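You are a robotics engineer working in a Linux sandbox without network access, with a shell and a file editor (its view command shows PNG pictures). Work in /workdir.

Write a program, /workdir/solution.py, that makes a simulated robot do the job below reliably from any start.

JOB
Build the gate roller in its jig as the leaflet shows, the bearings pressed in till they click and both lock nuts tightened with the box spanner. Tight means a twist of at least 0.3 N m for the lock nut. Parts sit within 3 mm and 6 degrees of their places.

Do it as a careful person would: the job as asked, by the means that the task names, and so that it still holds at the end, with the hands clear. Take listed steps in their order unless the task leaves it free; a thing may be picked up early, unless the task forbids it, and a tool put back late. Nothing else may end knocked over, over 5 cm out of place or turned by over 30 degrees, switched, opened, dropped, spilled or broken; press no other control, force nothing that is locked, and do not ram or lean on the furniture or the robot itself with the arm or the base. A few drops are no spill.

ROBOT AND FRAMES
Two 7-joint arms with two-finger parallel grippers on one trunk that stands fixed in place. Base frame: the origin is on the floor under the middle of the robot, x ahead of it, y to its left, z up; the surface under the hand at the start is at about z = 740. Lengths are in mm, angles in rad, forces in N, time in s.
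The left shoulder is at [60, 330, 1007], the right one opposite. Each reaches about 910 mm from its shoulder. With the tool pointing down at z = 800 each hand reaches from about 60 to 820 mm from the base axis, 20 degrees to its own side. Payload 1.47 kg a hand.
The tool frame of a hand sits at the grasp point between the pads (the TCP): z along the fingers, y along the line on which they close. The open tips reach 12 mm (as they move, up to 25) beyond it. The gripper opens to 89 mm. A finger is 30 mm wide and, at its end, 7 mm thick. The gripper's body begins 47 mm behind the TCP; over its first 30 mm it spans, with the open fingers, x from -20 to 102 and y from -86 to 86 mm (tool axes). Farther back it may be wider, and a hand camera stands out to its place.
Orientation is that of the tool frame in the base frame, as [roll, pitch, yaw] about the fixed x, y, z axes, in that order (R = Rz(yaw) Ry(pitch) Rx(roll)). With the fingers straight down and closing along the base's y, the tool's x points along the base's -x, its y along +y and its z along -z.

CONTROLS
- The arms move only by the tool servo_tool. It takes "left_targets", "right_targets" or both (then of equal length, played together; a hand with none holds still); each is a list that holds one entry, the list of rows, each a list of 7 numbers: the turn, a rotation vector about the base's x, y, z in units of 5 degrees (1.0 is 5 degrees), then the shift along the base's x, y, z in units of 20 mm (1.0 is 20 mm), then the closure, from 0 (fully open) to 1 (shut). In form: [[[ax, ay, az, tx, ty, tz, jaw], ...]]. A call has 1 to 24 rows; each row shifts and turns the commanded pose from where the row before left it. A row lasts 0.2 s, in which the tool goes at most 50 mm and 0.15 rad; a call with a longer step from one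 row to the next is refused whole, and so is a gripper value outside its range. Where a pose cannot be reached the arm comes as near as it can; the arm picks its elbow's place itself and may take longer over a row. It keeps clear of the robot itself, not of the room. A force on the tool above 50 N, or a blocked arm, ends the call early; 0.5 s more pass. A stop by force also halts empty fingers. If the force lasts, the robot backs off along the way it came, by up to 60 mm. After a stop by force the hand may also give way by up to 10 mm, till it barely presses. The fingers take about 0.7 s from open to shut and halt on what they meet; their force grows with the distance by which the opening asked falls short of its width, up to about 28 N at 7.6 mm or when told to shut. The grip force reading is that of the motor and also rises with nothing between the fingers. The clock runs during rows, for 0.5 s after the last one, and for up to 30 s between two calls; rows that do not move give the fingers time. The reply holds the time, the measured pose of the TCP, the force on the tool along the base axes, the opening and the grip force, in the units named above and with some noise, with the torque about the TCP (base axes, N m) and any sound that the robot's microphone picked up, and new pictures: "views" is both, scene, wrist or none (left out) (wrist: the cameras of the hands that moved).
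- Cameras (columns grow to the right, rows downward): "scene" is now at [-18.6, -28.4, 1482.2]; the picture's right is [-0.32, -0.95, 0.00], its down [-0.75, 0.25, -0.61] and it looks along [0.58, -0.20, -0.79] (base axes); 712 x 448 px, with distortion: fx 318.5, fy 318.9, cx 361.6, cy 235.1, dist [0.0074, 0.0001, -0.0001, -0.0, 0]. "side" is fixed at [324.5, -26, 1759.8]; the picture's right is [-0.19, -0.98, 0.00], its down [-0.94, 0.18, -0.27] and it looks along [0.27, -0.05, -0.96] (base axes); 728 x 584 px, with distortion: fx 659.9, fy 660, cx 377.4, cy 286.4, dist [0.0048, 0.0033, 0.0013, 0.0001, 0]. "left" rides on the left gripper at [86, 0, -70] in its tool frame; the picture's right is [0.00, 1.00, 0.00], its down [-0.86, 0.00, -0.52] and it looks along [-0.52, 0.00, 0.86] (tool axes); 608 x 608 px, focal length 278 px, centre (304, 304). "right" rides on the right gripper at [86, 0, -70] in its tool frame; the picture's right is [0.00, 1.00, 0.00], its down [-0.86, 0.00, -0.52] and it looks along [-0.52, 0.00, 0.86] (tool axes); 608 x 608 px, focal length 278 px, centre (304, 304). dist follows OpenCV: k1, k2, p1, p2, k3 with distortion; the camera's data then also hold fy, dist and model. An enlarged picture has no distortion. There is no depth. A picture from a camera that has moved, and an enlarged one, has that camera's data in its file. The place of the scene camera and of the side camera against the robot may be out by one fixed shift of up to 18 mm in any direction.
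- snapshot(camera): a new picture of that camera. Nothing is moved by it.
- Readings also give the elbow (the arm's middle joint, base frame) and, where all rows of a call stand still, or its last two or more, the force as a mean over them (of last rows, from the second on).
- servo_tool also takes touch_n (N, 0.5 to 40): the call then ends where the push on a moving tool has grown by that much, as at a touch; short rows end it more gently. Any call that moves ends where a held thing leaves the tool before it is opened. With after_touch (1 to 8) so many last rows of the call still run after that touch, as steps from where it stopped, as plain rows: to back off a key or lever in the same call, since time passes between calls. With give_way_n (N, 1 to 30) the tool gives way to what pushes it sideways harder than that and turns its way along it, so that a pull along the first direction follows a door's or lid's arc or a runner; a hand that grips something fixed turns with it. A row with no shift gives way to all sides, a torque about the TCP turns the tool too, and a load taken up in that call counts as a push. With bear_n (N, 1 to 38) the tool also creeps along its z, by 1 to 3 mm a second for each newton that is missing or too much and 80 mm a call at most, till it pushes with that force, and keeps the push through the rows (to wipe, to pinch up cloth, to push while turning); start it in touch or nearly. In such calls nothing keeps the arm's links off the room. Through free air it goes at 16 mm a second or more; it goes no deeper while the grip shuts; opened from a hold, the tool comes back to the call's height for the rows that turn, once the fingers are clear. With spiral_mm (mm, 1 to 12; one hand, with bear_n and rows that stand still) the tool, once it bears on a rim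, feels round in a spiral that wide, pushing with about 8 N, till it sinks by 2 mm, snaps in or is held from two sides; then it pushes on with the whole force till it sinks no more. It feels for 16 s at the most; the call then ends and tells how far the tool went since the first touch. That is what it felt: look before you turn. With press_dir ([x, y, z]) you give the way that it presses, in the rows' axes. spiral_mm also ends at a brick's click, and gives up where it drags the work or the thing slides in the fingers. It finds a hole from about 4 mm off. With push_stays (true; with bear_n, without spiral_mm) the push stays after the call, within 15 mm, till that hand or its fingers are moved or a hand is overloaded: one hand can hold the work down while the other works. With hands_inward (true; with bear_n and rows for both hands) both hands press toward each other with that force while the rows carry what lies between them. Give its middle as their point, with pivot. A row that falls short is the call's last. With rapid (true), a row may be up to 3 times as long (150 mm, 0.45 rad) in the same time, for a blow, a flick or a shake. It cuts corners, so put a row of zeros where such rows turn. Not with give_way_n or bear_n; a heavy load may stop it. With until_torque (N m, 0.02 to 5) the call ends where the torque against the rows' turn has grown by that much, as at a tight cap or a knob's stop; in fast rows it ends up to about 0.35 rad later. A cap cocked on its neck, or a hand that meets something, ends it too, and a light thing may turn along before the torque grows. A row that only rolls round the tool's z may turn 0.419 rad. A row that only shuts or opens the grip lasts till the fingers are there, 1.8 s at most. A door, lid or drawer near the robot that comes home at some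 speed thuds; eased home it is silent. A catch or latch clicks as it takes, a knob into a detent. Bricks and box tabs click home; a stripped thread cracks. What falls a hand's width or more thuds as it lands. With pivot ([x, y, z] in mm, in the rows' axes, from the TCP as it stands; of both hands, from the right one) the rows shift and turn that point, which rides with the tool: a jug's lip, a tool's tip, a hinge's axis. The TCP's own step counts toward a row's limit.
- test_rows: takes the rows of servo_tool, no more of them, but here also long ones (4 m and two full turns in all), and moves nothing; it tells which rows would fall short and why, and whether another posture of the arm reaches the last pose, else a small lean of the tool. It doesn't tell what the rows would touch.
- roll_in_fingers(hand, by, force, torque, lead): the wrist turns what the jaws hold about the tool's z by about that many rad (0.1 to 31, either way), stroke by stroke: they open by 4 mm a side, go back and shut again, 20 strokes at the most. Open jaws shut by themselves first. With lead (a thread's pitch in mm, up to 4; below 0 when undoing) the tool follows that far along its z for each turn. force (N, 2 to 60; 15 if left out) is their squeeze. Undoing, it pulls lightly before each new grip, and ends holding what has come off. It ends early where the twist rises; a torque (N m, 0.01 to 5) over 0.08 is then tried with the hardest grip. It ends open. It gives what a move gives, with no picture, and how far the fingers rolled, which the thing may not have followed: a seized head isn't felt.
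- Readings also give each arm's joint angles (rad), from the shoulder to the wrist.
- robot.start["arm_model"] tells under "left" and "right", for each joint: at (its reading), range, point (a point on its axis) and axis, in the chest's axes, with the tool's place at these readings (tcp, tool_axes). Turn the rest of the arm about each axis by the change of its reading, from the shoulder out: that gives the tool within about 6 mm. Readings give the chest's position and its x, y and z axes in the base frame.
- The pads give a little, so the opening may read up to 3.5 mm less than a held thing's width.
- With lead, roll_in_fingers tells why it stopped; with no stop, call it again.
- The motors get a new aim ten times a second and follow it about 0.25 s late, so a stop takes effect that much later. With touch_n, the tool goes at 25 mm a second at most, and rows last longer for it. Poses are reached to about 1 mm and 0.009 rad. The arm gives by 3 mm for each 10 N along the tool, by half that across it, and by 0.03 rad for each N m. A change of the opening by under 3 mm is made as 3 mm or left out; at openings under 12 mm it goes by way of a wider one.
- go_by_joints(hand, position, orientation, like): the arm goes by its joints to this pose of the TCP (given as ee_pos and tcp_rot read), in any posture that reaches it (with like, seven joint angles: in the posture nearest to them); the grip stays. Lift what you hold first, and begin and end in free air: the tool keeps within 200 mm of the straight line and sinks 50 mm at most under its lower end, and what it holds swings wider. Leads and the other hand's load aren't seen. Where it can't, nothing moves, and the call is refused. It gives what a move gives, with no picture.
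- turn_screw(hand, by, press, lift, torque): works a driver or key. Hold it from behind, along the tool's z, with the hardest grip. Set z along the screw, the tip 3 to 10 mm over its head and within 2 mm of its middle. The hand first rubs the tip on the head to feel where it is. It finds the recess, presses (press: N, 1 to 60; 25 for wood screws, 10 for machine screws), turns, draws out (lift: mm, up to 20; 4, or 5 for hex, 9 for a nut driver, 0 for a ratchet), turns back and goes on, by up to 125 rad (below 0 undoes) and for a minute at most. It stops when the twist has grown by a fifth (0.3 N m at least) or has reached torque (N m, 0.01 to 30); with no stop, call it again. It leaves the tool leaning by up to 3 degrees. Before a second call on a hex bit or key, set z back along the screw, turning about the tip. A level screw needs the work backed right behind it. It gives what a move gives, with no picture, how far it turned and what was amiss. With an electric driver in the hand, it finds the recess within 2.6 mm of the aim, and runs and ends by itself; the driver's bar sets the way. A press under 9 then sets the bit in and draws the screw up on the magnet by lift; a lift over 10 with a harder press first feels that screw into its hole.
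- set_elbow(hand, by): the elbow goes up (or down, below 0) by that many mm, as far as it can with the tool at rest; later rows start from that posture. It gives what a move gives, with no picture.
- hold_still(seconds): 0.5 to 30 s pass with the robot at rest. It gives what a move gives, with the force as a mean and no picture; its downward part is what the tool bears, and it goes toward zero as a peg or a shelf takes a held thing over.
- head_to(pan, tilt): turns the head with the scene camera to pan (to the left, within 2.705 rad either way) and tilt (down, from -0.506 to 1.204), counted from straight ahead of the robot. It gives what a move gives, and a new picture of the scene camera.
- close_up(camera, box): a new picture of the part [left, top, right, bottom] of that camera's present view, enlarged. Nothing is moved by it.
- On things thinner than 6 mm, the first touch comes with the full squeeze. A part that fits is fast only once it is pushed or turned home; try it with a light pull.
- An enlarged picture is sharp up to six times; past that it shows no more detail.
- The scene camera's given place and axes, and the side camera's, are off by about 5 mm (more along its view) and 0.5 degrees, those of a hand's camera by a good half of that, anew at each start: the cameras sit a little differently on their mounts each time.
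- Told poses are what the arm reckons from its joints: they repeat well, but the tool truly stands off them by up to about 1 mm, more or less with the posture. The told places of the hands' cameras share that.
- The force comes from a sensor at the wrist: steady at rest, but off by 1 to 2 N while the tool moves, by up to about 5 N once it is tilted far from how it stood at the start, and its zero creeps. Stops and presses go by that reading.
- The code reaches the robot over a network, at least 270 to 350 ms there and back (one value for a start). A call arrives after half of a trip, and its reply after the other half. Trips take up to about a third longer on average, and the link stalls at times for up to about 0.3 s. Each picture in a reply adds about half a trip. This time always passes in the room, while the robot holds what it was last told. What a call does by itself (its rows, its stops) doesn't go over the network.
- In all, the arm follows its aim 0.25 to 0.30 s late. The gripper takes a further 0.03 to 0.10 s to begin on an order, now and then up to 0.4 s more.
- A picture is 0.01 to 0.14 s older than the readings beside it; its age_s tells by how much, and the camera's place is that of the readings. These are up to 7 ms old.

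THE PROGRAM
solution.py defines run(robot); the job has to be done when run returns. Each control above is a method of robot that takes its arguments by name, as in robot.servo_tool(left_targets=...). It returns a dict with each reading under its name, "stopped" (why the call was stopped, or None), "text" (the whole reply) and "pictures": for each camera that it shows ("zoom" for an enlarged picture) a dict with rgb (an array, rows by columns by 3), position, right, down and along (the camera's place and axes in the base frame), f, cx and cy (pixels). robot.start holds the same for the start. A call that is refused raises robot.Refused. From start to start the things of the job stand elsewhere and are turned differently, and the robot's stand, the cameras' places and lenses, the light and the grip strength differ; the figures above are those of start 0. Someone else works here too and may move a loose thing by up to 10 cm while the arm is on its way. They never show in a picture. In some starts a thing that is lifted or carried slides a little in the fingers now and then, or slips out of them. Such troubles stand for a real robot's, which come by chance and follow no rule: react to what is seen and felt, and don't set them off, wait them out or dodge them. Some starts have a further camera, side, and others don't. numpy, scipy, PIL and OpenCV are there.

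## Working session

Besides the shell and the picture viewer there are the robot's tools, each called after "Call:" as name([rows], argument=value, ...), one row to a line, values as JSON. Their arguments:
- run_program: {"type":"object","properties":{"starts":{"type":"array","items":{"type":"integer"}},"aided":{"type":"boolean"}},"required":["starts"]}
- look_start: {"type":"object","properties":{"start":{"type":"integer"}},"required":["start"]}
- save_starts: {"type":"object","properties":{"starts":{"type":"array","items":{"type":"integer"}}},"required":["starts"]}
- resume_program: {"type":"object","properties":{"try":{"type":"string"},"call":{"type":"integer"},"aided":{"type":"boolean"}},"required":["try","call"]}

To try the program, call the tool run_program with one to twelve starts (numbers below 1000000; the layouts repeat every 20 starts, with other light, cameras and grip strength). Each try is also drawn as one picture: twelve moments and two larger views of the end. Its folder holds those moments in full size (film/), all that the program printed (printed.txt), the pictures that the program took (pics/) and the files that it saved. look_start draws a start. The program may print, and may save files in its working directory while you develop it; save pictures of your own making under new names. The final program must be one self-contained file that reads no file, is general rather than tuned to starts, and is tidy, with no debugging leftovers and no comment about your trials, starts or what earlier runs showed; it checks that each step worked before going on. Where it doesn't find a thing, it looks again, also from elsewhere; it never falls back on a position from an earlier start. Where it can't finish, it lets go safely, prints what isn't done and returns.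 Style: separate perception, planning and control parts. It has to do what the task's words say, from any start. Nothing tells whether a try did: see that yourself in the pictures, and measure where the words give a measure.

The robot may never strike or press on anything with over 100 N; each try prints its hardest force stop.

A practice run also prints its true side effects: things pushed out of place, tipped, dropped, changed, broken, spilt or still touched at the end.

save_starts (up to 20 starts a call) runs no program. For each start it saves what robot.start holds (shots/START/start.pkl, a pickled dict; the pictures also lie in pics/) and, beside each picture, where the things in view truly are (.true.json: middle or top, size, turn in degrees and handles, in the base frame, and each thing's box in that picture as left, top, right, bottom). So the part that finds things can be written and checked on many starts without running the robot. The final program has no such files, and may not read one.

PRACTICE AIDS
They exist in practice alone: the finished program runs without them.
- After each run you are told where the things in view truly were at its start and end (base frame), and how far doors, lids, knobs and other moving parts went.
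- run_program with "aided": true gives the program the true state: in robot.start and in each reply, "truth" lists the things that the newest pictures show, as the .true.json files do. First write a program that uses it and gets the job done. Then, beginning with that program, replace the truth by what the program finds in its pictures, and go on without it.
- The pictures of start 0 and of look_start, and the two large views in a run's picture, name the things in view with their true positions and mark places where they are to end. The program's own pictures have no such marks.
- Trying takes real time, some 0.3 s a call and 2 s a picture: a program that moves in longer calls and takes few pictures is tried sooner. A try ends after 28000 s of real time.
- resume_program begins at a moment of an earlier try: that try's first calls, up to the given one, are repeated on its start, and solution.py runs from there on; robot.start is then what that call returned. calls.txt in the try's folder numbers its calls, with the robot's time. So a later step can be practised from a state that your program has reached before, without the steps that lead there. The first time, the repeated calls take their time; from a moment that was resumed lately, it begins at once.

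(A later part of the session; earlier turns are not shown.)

Call:
run_program(starts=[254,255,256,257,258,259,260,261,262,263,264,265])

```text
start 254: the program ran to its end; ended at 1646 s after 671 calls; force stops 0; side effects: none; picture: runs/032_start254/film.png
truly, at the start (base frame, mm): axle plate middle [728.0, 52.0, 769.0], turned -84.0 degrees; stem block middle [383.0, 170.0, 754.0], turned 12.0 degrees; cover plate middle [709.0, 237.0, 766.0], turned -88.0 degrees; grooved wheel middle [643.0, -255.0, 749.0], turned 98.0 degrees; brass spacer middle [799.0, -18.0, 744.0], turned 15.0 degrees; grooved wheel middle [572.0, -356.0, 749.0], turned -46.0 degrees; brass spacer middle [573.0, -225.0, 744.0], turned -111.0 degrees; brass spacer middle [423.0, -94.0, 744.0], turned 44.0 degrees; ball bearing middle [433.0, -18.0, 744.0], turned -152.0 degrees; lock nut middle [707.0, -215.0, 756.0], turned -88.0 degrees; ball bearing middle [733.0, -57.0, 744.0], turned 84.0 degrees; lock nut middle [720.0, -250.0, 764.0], turned -90.0 degrees; box spanner middle [550.0, 390.0, 808.0], turned 0.0 degrees
truly, at the end (base frame, mm): axle plate middle [580.0, 0.0, 787.0], turned -91.0 degrees; stem block middle [562.0, 0.0, 785.0], turned -90.0 degrees; cover plate middle [580.0, 0.0, 801.0], turned -90.0 degrees; grooved wheel middle [594.0, -45.0, 780.0], turned 142.0 degrees; brass spacer middle [595.0, 44.0, 775.0], turned 8.0 degrees; grooved wheel middle [595.0, 44.0, 780.0], turned -16.0 degrees; brass spacer middle [594.0, -46.0, 775.0], turned -96.0 degrees; brass spacer middle [595.0, 45.0, 793.0], turned 45.0 degrees; ball bearing middle [595.0, 44.0, 784.0], turned -167.0 degrees; lock nut middle [594.0, 44.0, 808.0],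 turned -63.0 degrees; ball bearing middle [594.0, -45.0, 784.0], turned 106.0 degrees; lock nut middle [594.0, -46.0, 807.0], turned -128.0 degrees; box spanner middle [551.0, 390.0, 808.0], turned 0.0 degrees
Setback: the ball bearing is no longer where it was
The gate roller is built and both lock nuts are tight.

start 255: the program ran to its end; ended at 1707 s after 683 calls; force stops 0; side effects: none; picture: runs/032_start255/film.png
truly, at the start (base frame, mm): axle plate middle [722.0, 125.0, 766.0], turned -91.0 degrees; stem block middle [398.0, 329.0, 754.0], turned 100.0 degrees; cover plate middle [709.0, 386.0, 766.0], turned -94.0 degrees; grooved wheel middle [424.0, 165.0, 749.0], turned -19.0 degrees; brass spacer middle [740.0, -320.0, 744.0], turned 15.0 degrees; brass spacer middle [839.0, -48.0, 744.0], turned 128.0 degrees; grooved wheel middle [502.0, -175.0, 749.0], turned 45.0 degrees; brass spacer middle [827.0, -132.0, 744.0], turned 27.0 degrees; brass spacer middle [641.0, -226.0, 744.0], turned -151.0 degrees; ball bearing middle [580.0, -24.0, 744.0], turned -130.0 degrees; lock nut middle [720.0, -50.0, 764.0], turned -90.0 degrees; ball bearing middle [656.0, -128.0, 744.0], turned 11.0 degrees; lock nut middle [720.0, -100.0, 764.0], turned -90.0 degrees; box spanner middle [550.0, 540.0, 808.0], turned 0.0 degrees
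truly, at the end (base frame, mm): axle plate middle [580.0, 150.0, 787.0], turned -91.0 degrees; stem block middle [562.0, 151.0, 785.0], turned -90.0 degrees; cover plate middle [580.0, 150.0, 801.0], turned -90.0 degrees; grooved wheel middle [595.0, 195.0, 780.0], turned -35.0 degrees; brass spacer middle [594.0, 196.0, 793.0], turned 67.0 degrees; brass spacer middle [595.0, 196.0, 775.0], turned 140.0 degrees; grooved wheel middle [594.0, 106.0, 780.0], turned 74.0 degrees; brass spacer middle [593.0, 106.0, 775.0], turned 55.0 degrees; brass spacer middle [594.0, 106.0, 793.0], turned -113.0 degrees; ball bearing middle [594.0, 106.0, 784.0], turned -120.0 degrees; lock nut middle [594.0, 105.0, 807.0], turned -166.0 degrees; ball bearing middle [595.0, 195.0, 784.0], turned 46.0 degrees; lock nut middle [594.0, 195.0, 808.0], turned -62.0 degrees; box spanner middle [550.0, 540.0, 808.0], turned 0.0 degrees
Setback: the brass spacer is no longer where it was
The gate roller is built and both lock nuts are tight.

start 256: the program ran to its end; ended at 1620 s after 646 calls; force stops 0; side effects: none; picture: runs/032_start256/film.png
truly, at the start (base frame, mm): axle plate middle [460.0, 51.0, 770.0], turned 170.0 degrees; stem block middle [456.0, 325.0, 754.0], turned 26.0 degrees; cover plate middle [711.0, 290.0, 766.0], turned -90.0 degrees; grooved wheel middle [484.0, -102.0, 749.0], turned 57.0 degrees; brass spacer middle [741.0, -22.0, 744.0], turned -40.0 degrees; brass spacer middle [592.0, -154.0, 744.0], turned 109.0 degrees; grooved wheel middle [709.0, 109.0, 749.0], turned 164.0 degrees; brass spacer middle [698.0, -76.0, 744.0], turned 128.0 degrees; brass spacer middle [797.0, -323.0, 744.0], turned 156.0 degrees;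 ball bearing middle [512.0, -216.0, 744.0], turned 2.0 degrees; lock nut middle [720.0, -150.0, 764.0], turned -90.0 degrees; ball bearing middle [680.0, -401.0, 744.0], turned 43.0 degrees; lock nut middle [721.0, -185.0, 760.0], turned -97.0 degrees; box spanner middle [550.0, 440.0, 808.0], turned 0.0 degrees
truly, at the end (base frame, mm): axle plate middle [580.0, 50.0, 787.0], turned -91.0 degrees; stem block middle [562.0, 50.0, 785.0], turned -90.0 degrees; cover plate middle [580.0, 50.0, 801.0], turned -90.0 degrees; grooved wheel middle [593.0, 5.0, 780.0], turned 70.0 degrees; brass spacer middle [593.0, 5.0, 793.0], turned -40.0 degrees; brass spacer middle [594.0, 95.0, 793.0], turned 139.0 degrees; grooved wheel middle [594.0, 95.0, 780.0], turned 133.0 degrees; brass spacer middle [593.0, 5.0, 775.0], turned 142.0 degrees; brass spacer middle [594.0, 95.0, 775.0], turned -160.0 degrees; ball bearing middle [594.0, 95.0, 784.0], turned 30.0 degrees; lock nut middle [594.0, 95.0, 808.0], turned -48.0 degrees; ball bearing middle [593.0, 5.0, 784.0], turned 75.0 degrees; lock nut middle [594.0, 5.0, 807.0], turned -126.0 degrees; box spanner middle [550.0, 441.0, 808.0], turned 0.0 degrees
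The gate roller is built and both lock nuts are tight.

start 257: the program ran to its end; ended at 1763 s after 715 calls; force stops 0; side effects: none; picture: runs/032_start257/film.png
truly, at the start (base frame, mm): axle plate middle [727.0, 153.0, 766.0], turned -107.0 degrees; stem block middle [833.0, 259.0, 754.0], turned -3.0 degrees; cover plate middle [687.0, 339.0, 766.0], turned -86.0 degrees; grooved wheel middle [592.0, -58.0, 749.0], turned -86.0 degrees; brass spacer middle [411.0, 115.0, 744.0], turned -180.0 degrees; brass spacer middle [678.0, 19.0, 744.0], turned -175.0 degrees; grooved wheel middle [747.0, 38.0, 749.0], turned -161.0 degrees; brass spacer middle [661.0, 164.0, 744.0], turned 167.0 degrees; brass spacer middle [453.0, -24.0, 744.0], turned -135.0 degrees; ball bearing middle [452.0, -126.0, 744.0], turned 74.0 degrees; lock nut middle [720.0, -100.0, 764.0], turned -90.0 degrees; ball bearing middle [456.0, -188.0, 744.0], turned -79.0 degrees; lock nut middle [720.0, -150.0, 764.0], turned -90.0 degrees; box spanner middle [550.0, 490.0, 808.0], turned 0.0 degrees
truly, at the end (base frame, mm): axle plate middle [580.0, 100.0, 787.0], turned -91.0 degrees; stem block middle [562.0, 101.0, 785.0], turned -90.0 degrees; cover plate middle [580.0, 100.0, 801.0], turned -90.0 degrees; grooved wheel middle [594.0, 55.0, 780.0], turned 3.0 degrees; brass spacer middle [594.0, 146.0, 775.0], turned -174.0 degrees; brass spacer middle [594.0, 55.0, 793.0], turned -176.0 degrees; grooved wheel middle [594.0, 145.0, 780.0], turned -146.0 degrees; brass spacer middle [595.0, 145.0, 793.0], turned 167.0 degrees; brass spacer middle [594.0, 55.0, 775.0], turned -143.0 degrees; ball bearing middle [594.0, 55.0, 784.0], turned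 72.0 degrees; lock nut middle [594.0, 55.0, 807.0], turned -124.0 degrees; ball bearing middle [594.0, 145.0, 784.0], turned -59.0 degrees; lock nut middle [594.0, 145.0, 808.0], turned -48.0 degrees; box spanner middle [549.0, 490.0, 808.0], turned 0.0 degrees
Setback: the brass spacer is no longer where it was
Setback: the left arm was stopped: stopped in row 4 (left hand): the held thing left the tool; the commanded pose is now the measured one
Setback: the left arm was stopped: stopped in row 8 (left hand): the held thing left the tool; the commanded pose is now the measured one
Setback: the right arm was stopped: stopped in row 16 (right hand): the held thing left the tool; the commanded pose is now the measured one
The gate roller is built and both lock nuts are tight.

start 258: the program ran to its end; ended at 1847 s after 738 calls; force stops 0; side effects: none; picture: runs/032_start258/film.png
truly, at the start (base frame, mm): axle plate middle [494.0, 295.0, 766.0], turned -12.0 degrees; stem block middle [720.0, 44.0, 754.0], turned -120.0 degrees; cover plate middle [712.0, 337.0, 766.0], turned -90.0 degrees; grooved wheel middle [533.0, -345.0, 749.0], turned -51.0 degrees; brass spacer middle [506.0, -44.0, 744.0], turned -67.0 degrees; brass spacer middle [664.0, -230.0, 744.0], turned 62.0 degrees; grooved wheel middle [400.0, -92.0, 749.0], turned -136.0 degrees; brass spacer middle [668.0, -184.0, 744.0], turned -18.0 degrees; brass spacer middle [782.0, -229.0, 744.0], turned 55.0 degrees; ball bearing middle [496.0, -168.0, 744.0], turned 50.0 degrees; lock nut middle [720.0, -100.0, 764.0], turned -90.0 degrees; ball bearing middle [634.0, -75.0, 744.0], turned 161.0 degrees; lock nut middle [722.0, -135.0, 760.0], turned -92.0 degrees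; box spanner middle [550.0, 490.0, 808.0], turned 0.0 degrees
truly, at the end (base frame, mm): axle plate middle [580.0, 101.0, 787.0], turned -90.0 degrees; stem block middle [561.0, 100.0, 785.0], turned -90.0 degrees; cover plate middle [580.0, 100.0, 801.0], turned -90.0 degrees; grooved wheel middle [594.0, 56.0, 780.0], turned -6.0 degrees; brass spacer middle [593.0, 56.0, 793.0], turned -68.0 degrees; brass spacer middle [594.0, 146.0, 793.0], turned 91.0 degrees; grooved wheel middle [594.0, 146.0, 780.0], turned -121.0 degrees; brass spacer middle [593.0, 56.0, 775.0], turned -19.0 degrees; brass spacer middle [594.0, 146.0, 775.0], turned 84.0 degrees; ball bearing middle [594.0, 146.0, 784.0], turned 80.0 degrees; lock nut middle [594.0, 145.0, 808.0], turned -154.0 degrees; ball bearing middle [594.0, 56.0, 784.0], turned 165.0 degrees; lock nut middle [593.0, 55.0, 807.0], turned -113.0 degrees; box spanner middle [550.0, 489.0, 808.0], turned 0.0 degrees
Setback: the spanner does not go over the nut
Setback: the left arm was stopped: stopped in row 19 (left hand): the held thing left the tool; the commanded pose is now the measured one
Setback: the left arm was stopped: stopped in row 1 (left hand): the held thing left the tool; the commanded pose is now the measured one
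The gate roller is built and both lock nuts are tight.

start 259: the program ran to its end; ended at 1794 s after 742 calls; force stops 0; side effects: none; picture: runs/032_start259/film.png
truly, at the start (base frame, mm): axle plate middle [653.0, 57.0, 770.0], turned -90.0 degrees; stem block middle [387.0, 11.0, 754.0], turned -128.0 degrees; cover plate middle [711.0, 340.0, 766.0], turned -90.0 degrees; grooved wheel middle [660.0, -59.0, 749.0], turned 61.0 degrees; brass spacer middle [493.0, 7.0, 744.0], turned -38.0 degrees; brass spacer middle [450.0, 133.0, 744.0], turned -65.0 degrees; grooved wheel middle [629.0, -224.0, 749.0], turned 12.0 degrees; brass spacer middle [726.0, -287.0, 744.0], turned 11.0 degrees; brass spacer middle [492.0, -267.0, 744.0], turned -16.0 degrees; ball bearing middle [457.0, -88.0, 744.0], turned 150.0 degrees; lock nut middle [720.0, -100.0, 764.0], turned -90.0 degrees; ball bearing middle [797.0, -223.0, 744.0], turned -167.0 degrees; lock nut middle [719.0, -151.0, 764.0], turned -95.0 degrees; box spanner middle [550.0, 490.0, 808.0], turned 0.0 degrees
truly, at the end (base frame, mm): axle plate middle [580.0, 101.0, 787.0], turned -91.0 degrees; stem block middle [562.0, 101.0, 785.0], turned -90.0 degrees; cover plate middle [580.0, 100.0, 801.0], turned -90.0 degrees; grooved wheel middle [594.0, 55.0, 780.0], turned 89.0 degrees; brass spacer middle [593.0, 55.0, 793.0], turned -38.0 degrees; brass spacer middle [595.0, 145.0, 775.0], turned -50.0 degrees; grooved wheel middle [595.0, 145.0, 780.0], turned 57.0 degrees; brass spacer middle [594.0, 56.0, 775.0], turned 41.0 degrees; brass spacer middle [594.0, 146.0, 793.0], turned 22.0 degrees; ball bearing middle [594.0, 55.0, 784.0], turned 150.0 degrees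; lock nut middle [594.0, 55.0, 807.0], turned -130.0 degrees; ball bearing middle [595.0, 145.0, 784.0], turned -138.0 degrees; lock nut middle [594.0, 145.0, 808.0], turned 58.0 degrees; box spanner middle [550.0, 490.0, 808.0], turned -1.0 degrees
Setback: the left arm was stopped: stopped in row 9 (left hand): the held thing left the tool; the commanded pose is now the measured one
Setback: the left arm was stopped: stopped in row 12 (left hand): the held thing left the tool; the commanded pose is now the measured one
Setback: the spanner does not go over the nut
Setback: the left arm was stopped: stopped in row 21 (left hand): the held thing left the tool; the commanded pose is now the measured one
The gate roller is built and both lock nuts are tight.

start 260: the program ran to its end; ended at 2173 s after 913 calls; force stops 0; side effects: none; picture: runs/032_start260/film.png
truly, at the start (base frame, mm): axle plate middle [522.0, 20.0, 780.0], turned -40.0 degrees; stem block middle [546.0, 145.0, 754.0], turned -76.0 degrees; cover plate middle [725.0, 240.0, 766.0], turned -91.0 degrees; grooved wheel middle [537.0, -4.0, 749.0], turned 123.0 degrees; brass spacer middle [679.0, -312.0, 744.0], turned -115.0 degrees; brass spacer middle [592.0, -400.0, 744.0], turned 17.0 degrees; grooved wheel middle [738.0, -101.0, 749.0], turned -93.0 degrees; brass spacer middle [826.0, -99.0, 744.0], turned -172.0 degrees; brass spacer middle [629.0, -191.0, 744.0], turned -102.0 degrees; ball bearing middle [487.0, -314.0, 744.0], turned 168.0 degrees; lock nut middle [764.0, -215.0, 760.0], turned -95.0 degrees; ball bearing middle [536.0, -194.0, 744.0], turned 123.0 degrees; lock nut middle [770.0, -250.0, 764.0], turned -90.0 degrees; box spanner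 middle [600.0, 390.0, 808.0], turned 0.0 degrees
truly, at the end (base frame, mm): axle plate middle [630.0, 0.0, 787.0], turned -91.0 degrees; stem block middle [612.0, 1.0, 785.0], turned 90.0 degrees; cover plate middle [630.0, 0.0, 801.0], turned -90.0 degrees; grooved wheel middle [644.0, -45.0, 780.0], turned 138.0 degrees; brass spacer middle [645.0, 45.0, 793.0], turned -83.0 degrees; brass spacer middle [644.0, -45.0, 775.0], turned 53.0 degrees; grooved wheel middle [645.0, 45.0, 780.0], turned -78.0 degrees; brass spacer middle [645.0, 45.0, 775.0], turned -162.0 degrees; brass spacer middle [644.0, -45.0, 793.0], turned -83.0 degrees; ball bearing middle [644.0, -45.0, 784.0], turned -162.0 degrees; lock nut middle [644.0, 45.0, 808.0], turned -3.0 degrees; ball bearing middle [645.0, 45.0, 784.0], turned 132.0 degrees; lock nut middle [644.0, -45.0, 807.0], turned -63.0 degrees; box spanner middle [601.0, 390.0, 808.0], turned 180.0 degrees
Setback: the left arm was stopped: stopped in row 7 (left hand): the held thing left the tool; the commanded pose is now the measured one
Setback: the left arm was stopped: stopped in row 10 (left hand): the held thing left the tool; the commanded pose is now the measured one
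The gate roller is built and both lock nuts are tight.

start 261: the program ran to its end; ended at 1596 s after 630 calls; force stops 0; side effects: none; picture: runs/032_start261/film.png
truly, at the start (base frame, mm): axle plate middle [662.0, 48.0, 770.0], turned -97.0 degrees; stem block middle [483.0, 407.0, 754.0], turned 21.0 degrees; cover plate middle [706.0, 337.0, 766.0], turned -90.0 degrees; grooved wheel middle [789.0, -211.0, 749.0], turned 112.0 degrees; brass spacer middle [486.0, 210.0, 744.0], turned -4.0 degrees; brass spacer middle [540.0, -86.0, 744.0], turned 148.0 degrees; grooved wheel middle [760.0, 108.0, 749.0], turned 152.0 degrees; brass spacer middle [367.0, 88.0, 744.0], turned -174.0 degrees; brass spacer middle [613.0, -232.0, 744.0], turned -51.0 degrees; ball bearing middle [425.0, -81.0, 744.0], turned 14.0 degrees; lock nut middle [732.0, -117.0, 756.0], turned -95.0 degrees; ball bearing middle [536.0, -257.0, 744.0], turned 142.0 degrees; lock nut middle [720.0, -150.0, 764.0], turned -90.0 degrees; box spanner middle [550.0, 490.0, 808.0], turned 0.0 degrees
truly, at the end (base frame, mm): axle plate middle [580.0, 100.0, 787.0], turned -91.0 degrees; stem block middle [562.0, 100.0, 785.0], turned -91.0 degrees; cover plate middle [580.0, 99.0, 801.0], turned -90.0 degrees; grooved wheel middle [594.0, 54.0, 780.0], turned 157.0 degrees; brass spacer middle [594.0, 55.0, 793.0], turned -18.0 degrees; brass spacer middle [593.0, 54.0, 775.0], turned 141.0 degrees; grooved wheel middle [595.0, 144.0, 780.0], turned 120.0 degrees; brass spacer middle [595.0, 144.0, 793.0], turned -144.0 degrees; brass spacer middle [594.0, 144.0, 775.0], turned -23.0 degrees; ball bearing middle [594.0, 54.0, 784.0], turned 10.0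 degrees; lock nut middle [594.0, 144.0, 808.0], turned -49.0 degrees; ball bearing middle [595.0, 144.0, 784.0], turned 175.0 degrees; lock nut middle [594.0, 54.0, 807.0], turned -113.0 degrees; box spanner middle [550.0, 489.0, 808.0], turned 0.0 degrees
The gate roller is built and both lock nuts are tight.

start 262: the program ran to its end; ended at 1739 s after 727 calls; force stops 0; side effects: none; picture: runs/032_start262/film.png
truly, at the start (base frame, mm): axle plate middle [618.0, 390.0, 785.0], turned -90.0 degrees; stem block middle [444.0, 347.0, 754.0], turned -44.0 degrees; cover plate middle [709.0, 388.0, 766.0], turned -90.0 degrees; grooved wheel middle [458.0, 254.0, 749.0], turned 114.0 degrees; brass spacer middle [582.0, -44.0, 744.0], turned 44.0 degrees; brass spacer middle [614.0, -100.0, 744.0], turned 128.0 degrees; grooved wheel middle [499.0, -230.0, 749.0], turned 155.0 degrees; brass spacer middle [478.0, 46.0, 744.0], turned -62.0 degrees; brass spacer middle [651.0, -30.0, 744.0], turned -116.0 degrees; ball bearing middle [365.0, 142.0, 744.0], turned 137.0 degrees; lock nut middle [720.0, -50.0, 764.0], turned -90.0 degrees; ball bearing middle [632.0, -194.0, 744.0], turned 147.0 degrees; lock nut middle [728.0, -84.0, 756.0], turned -87.0 degrees; box spanner middle [550.0, 540.0, 808.0], turned 0.0 degrees
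truly, at the end (base frame, mm): axle plate middle [580.0, 150.0, 787.0], turned -91.0 degrees; stem block middle [562.0, 151.0, 785.0], turned -90.0 degrees; cover plate middle [580.0, 150.0, 801.0], turned -90.0 degrees; grooved wheel middle [594.0, 105.0, 780.0], turned 24.0 degrees; brass spacer middle [593.0, 105.0, 775.0], turned 60.0 degrees; brass spacer middle [594.0, 196.0, 793.0], turned 157.0 degrees; grooved wheel middle [594.0, 195.0, 780.0], turned 155.0 degrees; brass spacer middle [595.0, 195.0, 775.0], turned -47.0 degrees; brass spacer middle [593.0, 105.0, 793.0], turned -102.0 degrees; ball bearing middle [594.0, 105.0, 784.0], turned 135.0 degrees; lock nut middle [594.0, 105.0, 807.0], turned -67.0 degrees; ball bearing middle [594.0, 195.0, 784.0], turned -180.0 degrees; lock nut middle [594.0, 195.0, 808.0], turned -1.0 degrees; box spanner middle [550.0, 541.0, 808.0], turned 0.0 degrees
Setback: the ball bearing has slipped
Setback: the left hand has met something
Setback: the right arm was stopped: stopped in row 6 (right hand): the held thing left the tool; the commanded pose is now the measured one
The gate roller is built and both lock nuts are tight.

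start 263: the program ran to its end; ended at 1932 s after 813 calls; force stops 0; side effects: none; picture: runs/032_start263/film.png
truly, at the start (base frame, mm): axle plate middle [545.0, -21.0, 766.0], turned 89.0 degrees; stem block middle [557.0, 193.0, 754.0], turned -164.0 degrees; cover plate middle [743.0, 242.0, 766.0], turned -92.0 degrees; grooved wheel middle [790.0, 1.0, 749.0], turned -65.0 degrees; brass spacer middle [633.0, -317.0, 744.0], turned -155.0 degrees; brass spacer middle [456.0, -58.0, 744.0], turned -86.0 degrees; grooved wheel middle [875.0, -276.0, 749.0], turned -173.0 degrees; brass spacer middle [489.0, -87.0, 744.0], turned -145.0 degrees; brass spacer middle [704.0, -250.0, 744.0], turned -10.0 degrees; ball bearing middle [582.0, -485.0, 744.0], turned 50.0 degrees; lock nut middle [770.0, -200.0, 764.0], turned -92.0 degrees; ball bearing middle [458.0, -333.0, 744.0], turned -104.0 degrees; lock nut middle [774.0, -234.0, 760.0], turned -88.0 degrees; box spanner middle [600.0, 390.0, 808.0], turned 0.0 degrees
truly, at the end (base frame, mm): axle plate middle [630.0, 0.0, 787.0], turned -91.0 degrees; stem block middle [612.0, 0.0, 785.0], turned -90.0 degrees; cover plate middle [630.0, 0.0, 801.0], turned -90.0 degrees; grooved wheel middle [644.0, 46.0, 780.0], turned -83.0 degrees; brass spacer middle [644.0, -44.0, 793.0], turned -126.0 degrees; brass spacer middle [643.0, -44.0, 775.0], turned -75.0 degrees; grooved wheel middle [644.0, -44.0, 780.0], turned -128.0 degrees; brass spacer middle [645.0, 46.0, 793.0], turned -146.0 degrees; brass spacer middle [644.0, 46.0, 775.0], turned 76.0 degrees; ball bearing middle [644.0, 46.0, 784.0], turned 111.0 degrees; lock nut middle [644.0, 45.0, 808.0], turned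 -117.0 degrees; ball bearing middle [644.0, -44.0, 784.0], turned -75.0 degrees; lock nut middle [644.0, -45.0, 807.0], turned 172.0 degrees; box spanner middle [601.0, 390.0, 808.0], turned 0.0 degrees
Setback: the brass spacer is no longer where it was
Setback: the right arm was stopped: stopped in row 11 (right hand): the held thing left the tool; the commanded pose is now the measured one
Setback: the right arm was stopped: stopped in row 4 (right hand): the held thing left the tool; the commanded pose is now the measured one
Setback: the box spanner has slipped
The gate roller is built and both lock nuts are tight.

start 264: the program ran to its end; ended at 1921 s after 762 calls; force stops 0; side effects: none; picture: runs/032_start264/film.png
truly, at the start (base frame, mm): axle plate middle [746.0, -23.0, 771.0], turned 58.0 degrees; stem block middle [445.0, 73.0, 754.0], turned -49.0 degrees; cover plate middle [711.0, 240.0, 766.0], turned -90.0 degrees; grooved wheel middle [703.0, 8.0, 749.0], turned 16.0 degrees; brass spacer middle [665.0, -151.0, 744.0], turned 36.0 degrees; brass spacer middle [422.0, -139.0, 744.0], turned -2.0 degrees; grooved wheel middle [441.0, -55.0, 749.0], turned -90.0 degrees; brass spacer middle [733.0, -333.0, 744.0], turned 171.0 degrees; brass spacer middle [525.0, -274.0, 744.0], turned 72.0 degrees; ball bearing middle [619.0, -301.0, 744.0], turned -15.0 degrees; lock nut middle [718.0, -217.0, 756.0], turned -87.0 degrees; ball bearing middle [763.0, -133.0, 744.0], turned -135.0 degrees; lock nut middle [720.0, -250.0, 764.0], turned -90.0 degrees; box spanner middle [550.0, 390.0, 808.0], turned 0.0 degrees
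truly, at the end (base frame, mm): axle plate middle [580.0, 0.0, 787.0], turned -91.0 degrees; stem block middle [562.0, 0.0, 785.0], turned -91.0 degrees; cover plate middle [580.0, -1.0, 801.0], turned -90.0 degrees; grooved wheel middle [594.0, -45.0, 780.0], turned 75.0 degrees; brass spacer middle [595.0, 44.0, 793.0], turned 52.0 degrees; brass spacer middle [593.0, -46.0, 793.0], turned 8.0 degrees; grooved wheel middle [594.0, 45.0, 780.0], turned -93.0 degrees; brass spacer middle [595.0, 45.0, 775.0], turned -163.0 degrees; brass spacer middle [594.0, -46.0, 775.0], turned 97.0 degrees; ball bearing middle [594.0, -45.0, 784.0], turned 2.0 degrees; lock nut middle [594.0, 44.0, 808.0], turned -123.0 degrees; ball bearing middle [594.0, 45.0, 784.0], turned -163.0 degrees; lock nut middle [594.0, -46.0, 807.0], turned -107.0 degrees; box spanner middle [550.0, 390.0, 808.0], turned 0.0 degrees
Setback: the stem block has slipped
Setback: the stem block has slipped
The gate roller is built and both lock nuts are tight.

start 265: the program ran to its end; ended at 1787 s after 742 calls; force stops 0; side effects: none; picture: runs/032_start265/film.png
truly, at the start (base frame, mm): axle plate middle [697.0, 104.0, 775.0], turned 27.0 degrees; stem block middle [474.0, 272.0, 754.0], turned -59.0 degrees; cover plate middle [710.0, 338.0, 766.0], turned -90.0 degrees; grooved wheel middle [414.0, 52.0, 749.0], turned 142.0 degrees; brass spacer middle [491.0, -276.0, 744.0], turned 40.0 degrees; brass spacer middle [685.0, -5.0, 744.0], turned -105.0 degrees; grooved wheel middle [595.0, -235.0, 749.0], turned -50.0 degrees; brass spacer middle [636.0, -313.0, 744.0], turned 173.0 degrees; brass spacer middle [760.0, -24.0, 744.0], turned -135.0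 degrees; ball bearing middle [839.0, -224.0, 744.0], turned 39.0 degrees; lock nut middle [720.0, -100.0, 764.0], turned -90.0 degrees; ball bearing middle [586.0, -68.0, 744.0], turned -120.0 degrees; lock nut middle [707.0, -134.0, 756.0], turned -88.0 degrees; box spanner middle [550.0, 490.0, 808.0], turned 0.0 degrees
truly, at the end (base frame, mm): axle plate middle [580.0, 100.0, 787.0], turned -91.0 degrees; stem block middle [562.0, 100.0, 785.0], turned 90.0 degrees; cover plate middle [580.0, 100.0, 801.0], turned -90.0 degrees; grooved wheel middle [593.0, 55.0, 780.0], turned 157.0 degrees; brass spacer middle [595.0, 145.0, 793.0], turned 94.0 degrees; brass spacer middle [593.0, 55.0, 793.0], turned -106.0 degrees; grooved wheel middle [594.0, 145.0, 780.0], turned -4.0 degrees; brass spacer middle [593.0, 55.0, 775.0], turned -173.0 degrees; brass spacer middle [594.0, 145.0, 775.0], turned -110.0 degrees; ball bearing middle [594.0, 145.0, 784.0], turned 65.0 degrees; lock nut middle [594.0, 55.0, 807.0], turned -62.0 degrees; ball bearing middle [593.0, 55.0, 784.0], turned -120.0 degrees; lock nut middle [594.0, 145.0, 808.0], turned -48.0 degrees; box spanner middle [550.0, 490.0, 808.0], turned 0.0 degrees
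Setback: the right arm was stopped: stopped in row 13 (right hand): the held thing left the tool; the commanded pose is now the measured one
Setback: the brass spacer is no longer where it was
Setback: the left arm was stopped: stopped in row 5 (left hand): the held thing left the tool; the commanded pose is now the measured one
Setback: the right arm was stopped: stopped in row 18 (right hand): the held thing left the tool; the commanded pose is now the measured one
The gate roller is built and both lock nuts are tight.
```

```bash
cd /workdir && grep PROBE runs/032_*/log.txt | cut -c1-420; cat dev/t1.py; wc -l src/*.py
```

```text
runs/032_start254/log.txt:[c628 v121] PROBE 2:0.00 4:0.00 5:0.14 6:0.77
runs/032_start254/log.txt:[c642 v123] PROBE 2:0.00 4:0.00 5:0.20 6:0.46
runs/032_start255/log.txt:[c636 v124] PROBE 2:-0.01 3:-0.01 5:0.16 6:0.85
runs/032_start255/log.txt:[c653 v126] PROBE 2:0.00 3:0.00 5:0.31 6:0.46
runs/032_start256/log.txt:[c601 v117] PROBE 1:0.00 3:0.00 5:0.20 6:0.74
runs/032_start256/log.txt:[c615 v119] PROBE 2:0.00 4:-0.01 5:0.19 6:0.41 8:0.47
runs/032_start257/log.txt:[c671 v144] PROBE 2:-0.01 3:-0.01 5:0.25 6:0.87
runs/032_start257/log.txt:[c685 v146] PROBE 1:-0.01 3:-0.02 5:0.41 6:0.43 8:0.49
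runs/032_start258/log.txt:[c647 v125] PROBE 1:0.01 3:0.02 5:0.22 6:0.73
runs/032_start258/log.txt:[c663 v127] PROBE 2:-0.02 3:-0.02 5:0.25 6:0.45 8:0.45 9:0.48
runs/032_start259/log.txt:[c701 v141] PROBE 2:0.01 3:0.01 5:0.10 6:0.78
runs/032_start259/log.txt:[c715 v143] PROBE 1:0.01 3:0.01 5:0.07 6:0.47
runs/032_start260/log.txt:[c833 v172] PROBE 2:0.00 3:-0.01 5:0.08 6:0.75
runs/032_start260/log.txt:[c866 v177] PROBE 2:0.00 3:0.00 5:0.26 6:0.47
runs/032_start261/log.txt:[c588 v114] PROBE 2:-0.02 4:0.00 5:0.08 6:0.64
runs/032_start261/log.txt:[c601 v116] PROBE 2:-0.01 3:0.00 5:0.42 6:0.45 8:0.46
runs/032_start262/log.txt:[c687 v138] PROBE 2:0.01 3:0.00 5:0.05 6:0.76
runs/032_start262/log.txt:[c700 v140] PROBE 1:0.00 3:0.00 5:0.13 6:0.49
runs/032_start263/log.txt:[c733 v153] PROBE 1:0.00 3:0.00 5:0.06 6:0.63
runs/032_start263/log.txt:[c765 v158] PROBE 1:-0.01 3:-0.01 5:0.11 6:0.48
runs/032_start264/log.txt:[c716 v131] PROBE 1:0.00 3:0.00 5:0.42 6:1.02
runs/032_start264/log.txt:[c734 v133] PROBE 2:0.04 3:0.04 5:0.06 6:0.48
runs/032_start265/log.txt:[c697 v147] PROBE 2:-0.01 4:0.00 5:0.00 6:0.75
runs/032_start265/log.txt:[c715 v149] PROBE 2:0.01 3:0.01 5:0.24 6:0.39 8:0.50


_tighten=Job.tighten; _back=Job.put_spanner_back; SEEN={}; PROBED=[]
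def _t(self,seat,nut):
    SEEN[seat]=nut; return _tighten(self,seat,nut)
def _slow(self,arm,nut):
    un=arm.torque[2]; y0=arm.pose.yaw; prof=[]
    for i in range(25):
        arm.nudge(spin=-0.03); prof.append(f"{np.degrees(wrap(y0-arm.pose.yaw)):.0f}:{arm.torque[2]-un:.2f}")
        if arm.torque[2]-un>0.45: break
    say('PROBE',' '.join(prof))
    for _ in range(8):
        arm.nudge(spin=0.03)
        if arm.torque[2]-un<0.04: break
    return 1.0
def _b(self,seat):
    if not PROBED:
        PROBED.append(1); Job.stroke=_slow
        for s,n in list(SEEN.items()): self.persist(_tighten,self,s,n)
    return _back(self,seat)
Job.tighten=_t; Job.put_spanner_back=_b
   217 src/a_geometry.py
   181 src/a_parts.py
   254 src/b_view.py
   198 src/c_find.py
   111 src/c_stray.py
   443 src/d_plan.py
   157 src/e_control.py
   173 src/f_cell.py
   167 src/g_hands.py
   308 src/h_job.py
  2209 total
```

```bash
cd /workdir && cat src/h_job.py
```

```text
# =============================================================================
# The job
# =============================================================================

MOST_MOVES = 16
PLATE_IN_JIG = Pose(UP * (JIG_FLOOR + 5))
PRESS_LEAN, PRESS_OPENING, MOST_PRESS = 0.35, 13.0, 43.0
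LEFT_FOR_SPANNER = 2.2
STROKE = 2.6
TIGHTENING_TORQUE, ENOUGH_TORQUE = 0.5, 0.42


class Job:
    def __init__(self, robot):
        self.cell = Cell(robot)
        self.scene, self.lookout, self.handler = self.cell.scene, Lookout(self.cell), Handler(self.cell)
        self.setbacks = (Trouble, robot.Refused)
        self.to_do = [*(f"build in the {kind.name}" for kind in [PLATE, *(seat.kind for seat in seats_on(None))]),
                      "tighten the first lock nut", "tighten the second lock nut", "put the spanner back", "check the work"]

    def persist(self, step, *arguments):
        """Repeats a step until it gives a result, freeing the hands after each setback."""
        for _ in range(MOST_MOVES):
            try:
                result = step(*arguments)
                if result:
                    return result
            except self.setbacks as setback:
                print(f"Setback: {setback}")
                say('SETBACK', setback)
                self.free_hands()
        raise GivenUp("several attempts did not help")

    def tick_off(self, step, *arguments):
        result = self.persist(step, *arguments)
        say('DONE', self.to_do[0])
        self.to_do.pop(0)
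        save_state(self.cell, str(len(self.to_do)))
        return result

    def free_hands(self):
        for _ in range(3):
            try:
                return self.handler.recover()
            except self.setbacks as setback:
                print(f"Setback: {setback}")
                say('SETBACK', setback)

    def sides_for(self, thing):
        return sorted(SIGNS, key=lambda side: side != nearest_side(thing.pose.p))

    # ----- parts

    def make_handy(self, thing):
        """Sets a thing that no one grip brings to its seat down where, and how, it is easier to take."""
        grip = grip_for_bench(self.scene, thing, self.sides_for(thing))
        say('handy', grip)
        if grip is None:
            self.handler.shove(thing)
        else:
            self.handler.set_aside(self.handler.pick(thing, grip))

    def bring(self, thing, seat):
        grip = grip_for_seat(self.scene, thing, seat, self.sides_for(thing), square=thing.kind is NUT)
        say(grip)
        if grip is None:
            self.make_handy(thing)
        elif thing.kind is NUT:
            self.start_nut(self.handler.pick(thing, grip), seat, grip.goal)
        else:
            self.handler.put(self.handler.pick(thing, grip), seat, grip.goal)

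    def ease_down(self, thing, seat):
        """A part that hangs above its seat is led on down, since pulling at it could lift the whole work."""
        thing.pose = Pose.level(thing.pose.p, thing.pose.yaw)
        below = Seat(thing.kind, None, thing.pose.raised(-seat.height_of(thing)), seat.short, 2 * np.pi, short=seat.short)
        grip = grip_for_seat(self.scene, thing, below, self.sides_for(thing))
        say('ease', grip)
        if grip is None:
            raise Trouble(f"there is no way to take the {thing.kind.name}")
        self.handler.push_down(thing, grip)

    def build_in(self, seat):
        """One move toward a filled seat; gives the part once it is seen to sit there."""
        thing = self.lookout.locate(seat.kind)
        height = seat.height_of(thing)
        say('height', height)
        if height is None or height < -4.0:
            self.bring(thing, seat)
        elif seat.kind is NUT and height > LEFT_FOR_SPANNER + 1.5:
            self.run_nut_down(thing, height)
        elif seat.kind is not NUT and height > seat.short + 2.5:
            self.ease_down(thing, seat)
        elif seat.kind is BEARING and not any(self.press_bearing(seat, thing) for _ in range(2)):
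            self.turn_bearing_over(seat, thing)
        else:
            self.cell.sounds.clear()
            self.scene.loose.remove(thing)
            self.scene.built.append(Thing(thing.kind, Pose.level([*thing.pose.p[:2], seat.pose.p[2]], thing.pose.yaw)))
            return self.scene.built[-1]
        return None

    # ----- bearings

    def press_bearing(self, seat, bearing):
        """Presses with the corners of the leaning finger tips, so that none bears on the wheel; tells whether it clicked."""
        arm = self.cell.use(nearest_side(bearing.pose.p))
        axes = tool_axes(bearing_from_shoulder(arm.side, bearing.pose.p), PRESS_LEAN)
        home = Pose([*bearing.pose.p[:2], seat.pose.p[2]] - axes @ [-FINGER_HALF_WIDTH, 0, tip_reach(PRESS_OPENING)], axes)
        arm.open_to(PRESS_OPENING)
        self.cell.travel(arm, home.raised(34))
        arm.settle(home.raised(34))
        unloaded, pushed = arm.force, np.zeros(3)
        self.walk_in(arm, home)
        while not self.cell.has_heard_click() and (arm.force - unloaded)[2] < MOST_PRESS and pushed[2] > -50:
            step = np.array([*0.25 * (arm.force - unloaded)[:2], -3.0 if (arm.force - unloaded)[2] < 25 else -1.5])
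            pushed = np.zeros(3) if arm.nudge(step) else pushed + step
            if not pushed.any():
                break
        say('pressed', self.cell.has_heard_click(), arm.force, pushed, arm.pose.p - home.p)
        arm.nudge(-pushed, rows=4)
        arm.move(home.raised(38), pace=10.0)
        return self.cell.has_heard_click()

    @staticmethod
    def walk_in(arm, home):
        """Gets the finger tips down on a bearing that lies square in its wheel. A cocked one is tapped in by its edges."""
        ahead = turn(UP * home.yaw) @ [8.0, 0, 0]
        for touch in (6, 10, 16, 16):
            arm.feel((home.raised(11), 3.0), (home.raised(-4), 1.0), touch=4)
            say('press touch', arm.pose.p - home.p, arm.opening)
            if arm.pose.p[2] - home.p[2] > 12:
                raise Trouble("the fingers do not get down to the bearing")
            if arm.pose.p[2] - home.p[2] < 3.2:
                return
            for spot in (home.shifted(ahead), home.shifted(-ahead)):
                arm.move(arm.pose.raised(3), spot.raised(12), pace=5.0)
                arm.feel((spot.raised(-10), 1.0), touch=touch)
                say('tap', arm.pose.p - spot.p, arm.force)
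            arm.move(arm.pose.raised(3), home.raised(13), pace=5.0)
        raise Trouble("the bearing sticks on its way into the wheel")

    def lay_out(self, kind, face):
        """One move toward a ring that lies on the bench with the face on top that now looks the given way; gives the ring."""
        ring = self.lookout.locate(kind)
        if ring.pose.R[:, 2] @ face < 0:
            ring.pose *= kind.turned_over
        self.make_handy(ring)
        return self.scene.loose[0]

    def turn_bearing_over(self, seat, bearing):
        """A bearing clicks only one way up, and both its faces look alike. One that sank in silently is got out and turned over.

        Its wheel is lowered over a pile of two spacers, which lifts the bearing out, and then goes back on the axle.
        """
        wheel_seat = next(each for each in seats_on(seat.anchor) if each.kind is WHEEL and each.pose.is_near(seat.pose, 5, np.pi))
        wheel = next(each for each in self.scene.built if each.kind is WHEEL and each.pose.is_near(seat.pose, 20, np.pi))
        self.scene.loose.remove(bearing)
        spot = Pose(bare_spots(self.scene, nearest_side(wheel.pose.p), WHEEL.radius)[0])
        lower = self.persist(self.build_in, Seat(SPACER, None, spot.raised(SPACER.height), 0.0, 0.0))
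        upper = self.persist(self.build_in, Seat(SPACER, lower, Pose(UP * SPACER.height), 0.0, 0.0, SPACER.edges))
        self.scene.loosen(wheel)
        wheel = self.persist(self.build_in, Seat(WHEEL, upper, Pose(), WHEEL.height, 0.0, SPACER.edges))
        self.scene.loose.insert(0, Thing(BEARING, wheel.pose.raised(BEARING.height)))
        on_its_rim = self.persist(self.lay_out, BEARING, -UP)
        self.persist(self.lay_out, BEARING, on_its_rim.pose.R[:, 2])
        self.scene.loosen(wheel)
        self.persist(self.build_in, wheel_seat)
        self.scene.loosen(upper)
        self.persist(self.lay_out, SPACER, UP)
        self.scene.loosen(lower)

    # ----- nuts

    def start_nut(self, arm, seat, goal):
        """Sets a nut on its axle and gives it a first turn."""
        if self.handler.slide_in(arm, seat, goal) > 2.0:
            raise Trouble("the nut does not sit on its axle")
        arm.call("roll_in_fingers", hand=arm.side, by=2 * np.pi, force=15, lead=THREAD_PITCH)
        self.handler.let_go(arm, HOVER)

    def run_nut_down(self, nut, height):
        """Turns a nut on with the fingers, stopping well before it bears on the cover."""
        arm = self.cell.use(nearest_side(nut.pose.p))
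        hold = Pose([0, 0, tip_reach(17) - 8.0], tool_axes(0))
        taking = min((pose * hold for pose in same_poses(Pose.level(nut.pose.p, nut.pose.yaw), NUT.period)),
                     key=lambda pose: awkwardness(arm.side, pose))
        arm.open_to(26)
        self.cell.travel(arm, taking.raised(18))
        arm.settle(taking.raised(18))
        if arm.feel((taking, 2.0), (taking, 2.0), touch=5):
            raise Trouble("the fingers do not get round the nut")
        angle = 2 * np.pi * (height - LEFT_FOR_SPANNER) / THREAD_PITCH
        arm.call("roll_in_fingers", hand=arm.side, by=min(angle, 25.0), force=15, lead=THREAD_PITCH)
        arm.move(arm.pose.raised(HOVER), pace=10.0)

    def socket_seat(self, seat, nut):
        """The spanner's place on a nut: its handle across two flats, its socket just clear of the cover."""
        height = seat.pose.p[2] - NUT.height + SPANNER.height + 1.5
        return Seat(SPANNER, None, Pose.level([*nut.pose.p[:2], height], nut.pose.yaw + np.pi / 6), 12.0, NUT.period)

    def spanner_for(self, seat):
        """One move toward an arm that holds the spanner and reaches a seat with it; gives that arm once there is one."""
        def turns_freely(side):
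            return stretch(side, Pose(seat.pose.p, tool_axes(0)).raised(36)) <= MOST_STRETCH

        arm = self.cell.holder()
        if arm is not None:
            return arm if turns_freely(arm.side) else self.handler.set_aside(arm)
        spanner = self.lookout.locate(SPANNER)
        grip = grip_for_seat(self.scene, spanner, seat, [side for side in self.sides_for(spanner) if turns_freely(side)], square=True)
        return self.handler.pick(spanner, grip) if grip else self.make_handy(spanner)

    def tighten(self, seat, nut):
        """One move toward a tight nut, mostly a stroke of the spanner; tells whether the nut is tight."""
        arm = self.spanner_for(self.socket_seat(seat, nut))
        if arm is None:
            return False

        def wound_back(socket):
            return min(same_poses(socket.pose, socket.period),
                       key=lambda goal: abs(wrist_turn(arm.side, goal * arm.load.pose.inverse()) - STROKE + 0.4))

        over = (wound_back(self.socket_seat(seat, nut)) * arm.load.pose.inverse()).raised(HOVER)
        self.cell.travel(arm, sight_pose(self.scene, arm.side, over, arm.opening, arm.load, nut.pose(NUT.edges.points[::8])))
        seen = measure(NUT, [arm.close_up(nut.pose.p, 22)], nut.pose.p)
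        say('nut', seen)
        if seen is None or seat.height_of(seen) is None:
            raise Trouble("the nut does not show on its axle")
        nut.pose = Pose.level([*seen.pose.p[:2], nut.pose.p[2]], seen.pose.yaw)
        socket = self.socket_seat(seat, nut)
        if self.handler.slide_in(arm, socket, wound_back(socket), beyond=0.0) > 2.5:
            raise Trouble("the spanner does not go over the nut")
        twist = self.stroke(arm, nut)
        if arm.feel((arm.pose.raised(HOVER), 4.0), touch=12):
            raise Trouble("the spanner does not come off the nut")
        return twist >= ENOUGH_TORQUE

    def stroke(self, arm, nut):
        """Turns the spanner on a nut as far as the wrist goes or till the nut is tight; gives the twist at the end."""
        start, unloaded = nut.pose.inverse() * arm.pose, arm.torque[2]
        poses = [turned(nut.pose, -angle) * start for angle in np.arange(0.07, arm.wrist + STROKE, 0.07)]
        if not arm.send(arm.steps((pose, 10.0) for pose in poses), until_torque=0.15):
            arm.rest()
        twist = arm.torque[2] - unloaded
        for step in range(30):
            if twist >= TIGHTENING_TORQUE or arm.wrist < -MOST_WRIST_TURN or (step > 2 and twist < 0.12):
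                break
            arm.nudge(spin=-0.04)
            twist = arm.torque[2] - unloaded
            say('twist', twist, arm.pose, arm.opening, arm.force)
        for _ in range(8):
            arm.nudge(spin=0.03)
            if arm.torque[2] - unloaded < 0.04:
                break
        return twist

    def put_spanner_back(self, seat):
        """One move toward the spanner on its stand; tells whether it is seen there."""
        if self.cell.holder() is None:
            height = seat.height_of(self.lookout.locate(SPANNER))
            if height is not None and abs(height) < 4.0:
                return True
        arm = self.spanner_for(seat)
        if arm is not None:
            self.handler.put(arm, seat, min(same_poses(seat.pose, seat.period),
                                            key=lambda goal: awkwardness(arm.side, goal * arm.load.pose.inverse())))
        return False

    # ----- the whole

    def check(self, seats):
        """Tells whether both nuts are seen down on the cover, over the jig's holes; then all under them is in place too."""
        jig = self.scene.fixtures[JIG].pose
        for seat in seats:
            nut = self.lookout.look_from_above(Thing(NUT, seat.pose))
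            say('check', nut, nut and jig.inverse()(nut.pose.p) - seat.local.p - PLATE_IN_JIG.p)
            if nut is None or not nut.pose.is_near(jig * PLATE_IN_JIG * seat.local, 4.0, np.pi):
                raise Trouble("a lock nut does not show in its place")
        return True

    def do(self):
        self.cell.unfold()
        jig = self.persist(self.lookout.survey)
        seats = seats_on(self.tick_off(self.build_in, Seat(PLATE, jig, PLATE_IN_JIG, 8.0, 2 * np.pi, JIG.edges)))
        parts = {seat: self.tick_off(self.build_in, seat) for seat in seats}
        nut_seats = [seat for seat in seats if seat.kind is NUT]
        for seat in nut_seats:
            self.tick_off(self.tighten, seat, parts[seat])
        self.tick_off(self.put_spanner_back, Seat(SPANNER, self.scene.fixtures[SPANNER_STAND], Pose(UP * SPANNER.height),
                                                  PEG_HEIGHT, np.pi, SPANNER_STAND.edges))
        self.tick_off(self.check, nut_seats)

    def withdraw(self):
        self.cell.use(None)
        return True


def run(robot):
    job = Job(robot)
    for stage in (job.do, functools.partial(job.persist, job.withdraw)):
        try:
            stage()
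        except (GivenUp, *job.setbacks) as setback:
            print(f"Stopped: {setback}.")
    print(f"Not done: {', '.join(job.to_do)}." if job.to_do else "The gate roller is built and both lock nuts are tight.")
```

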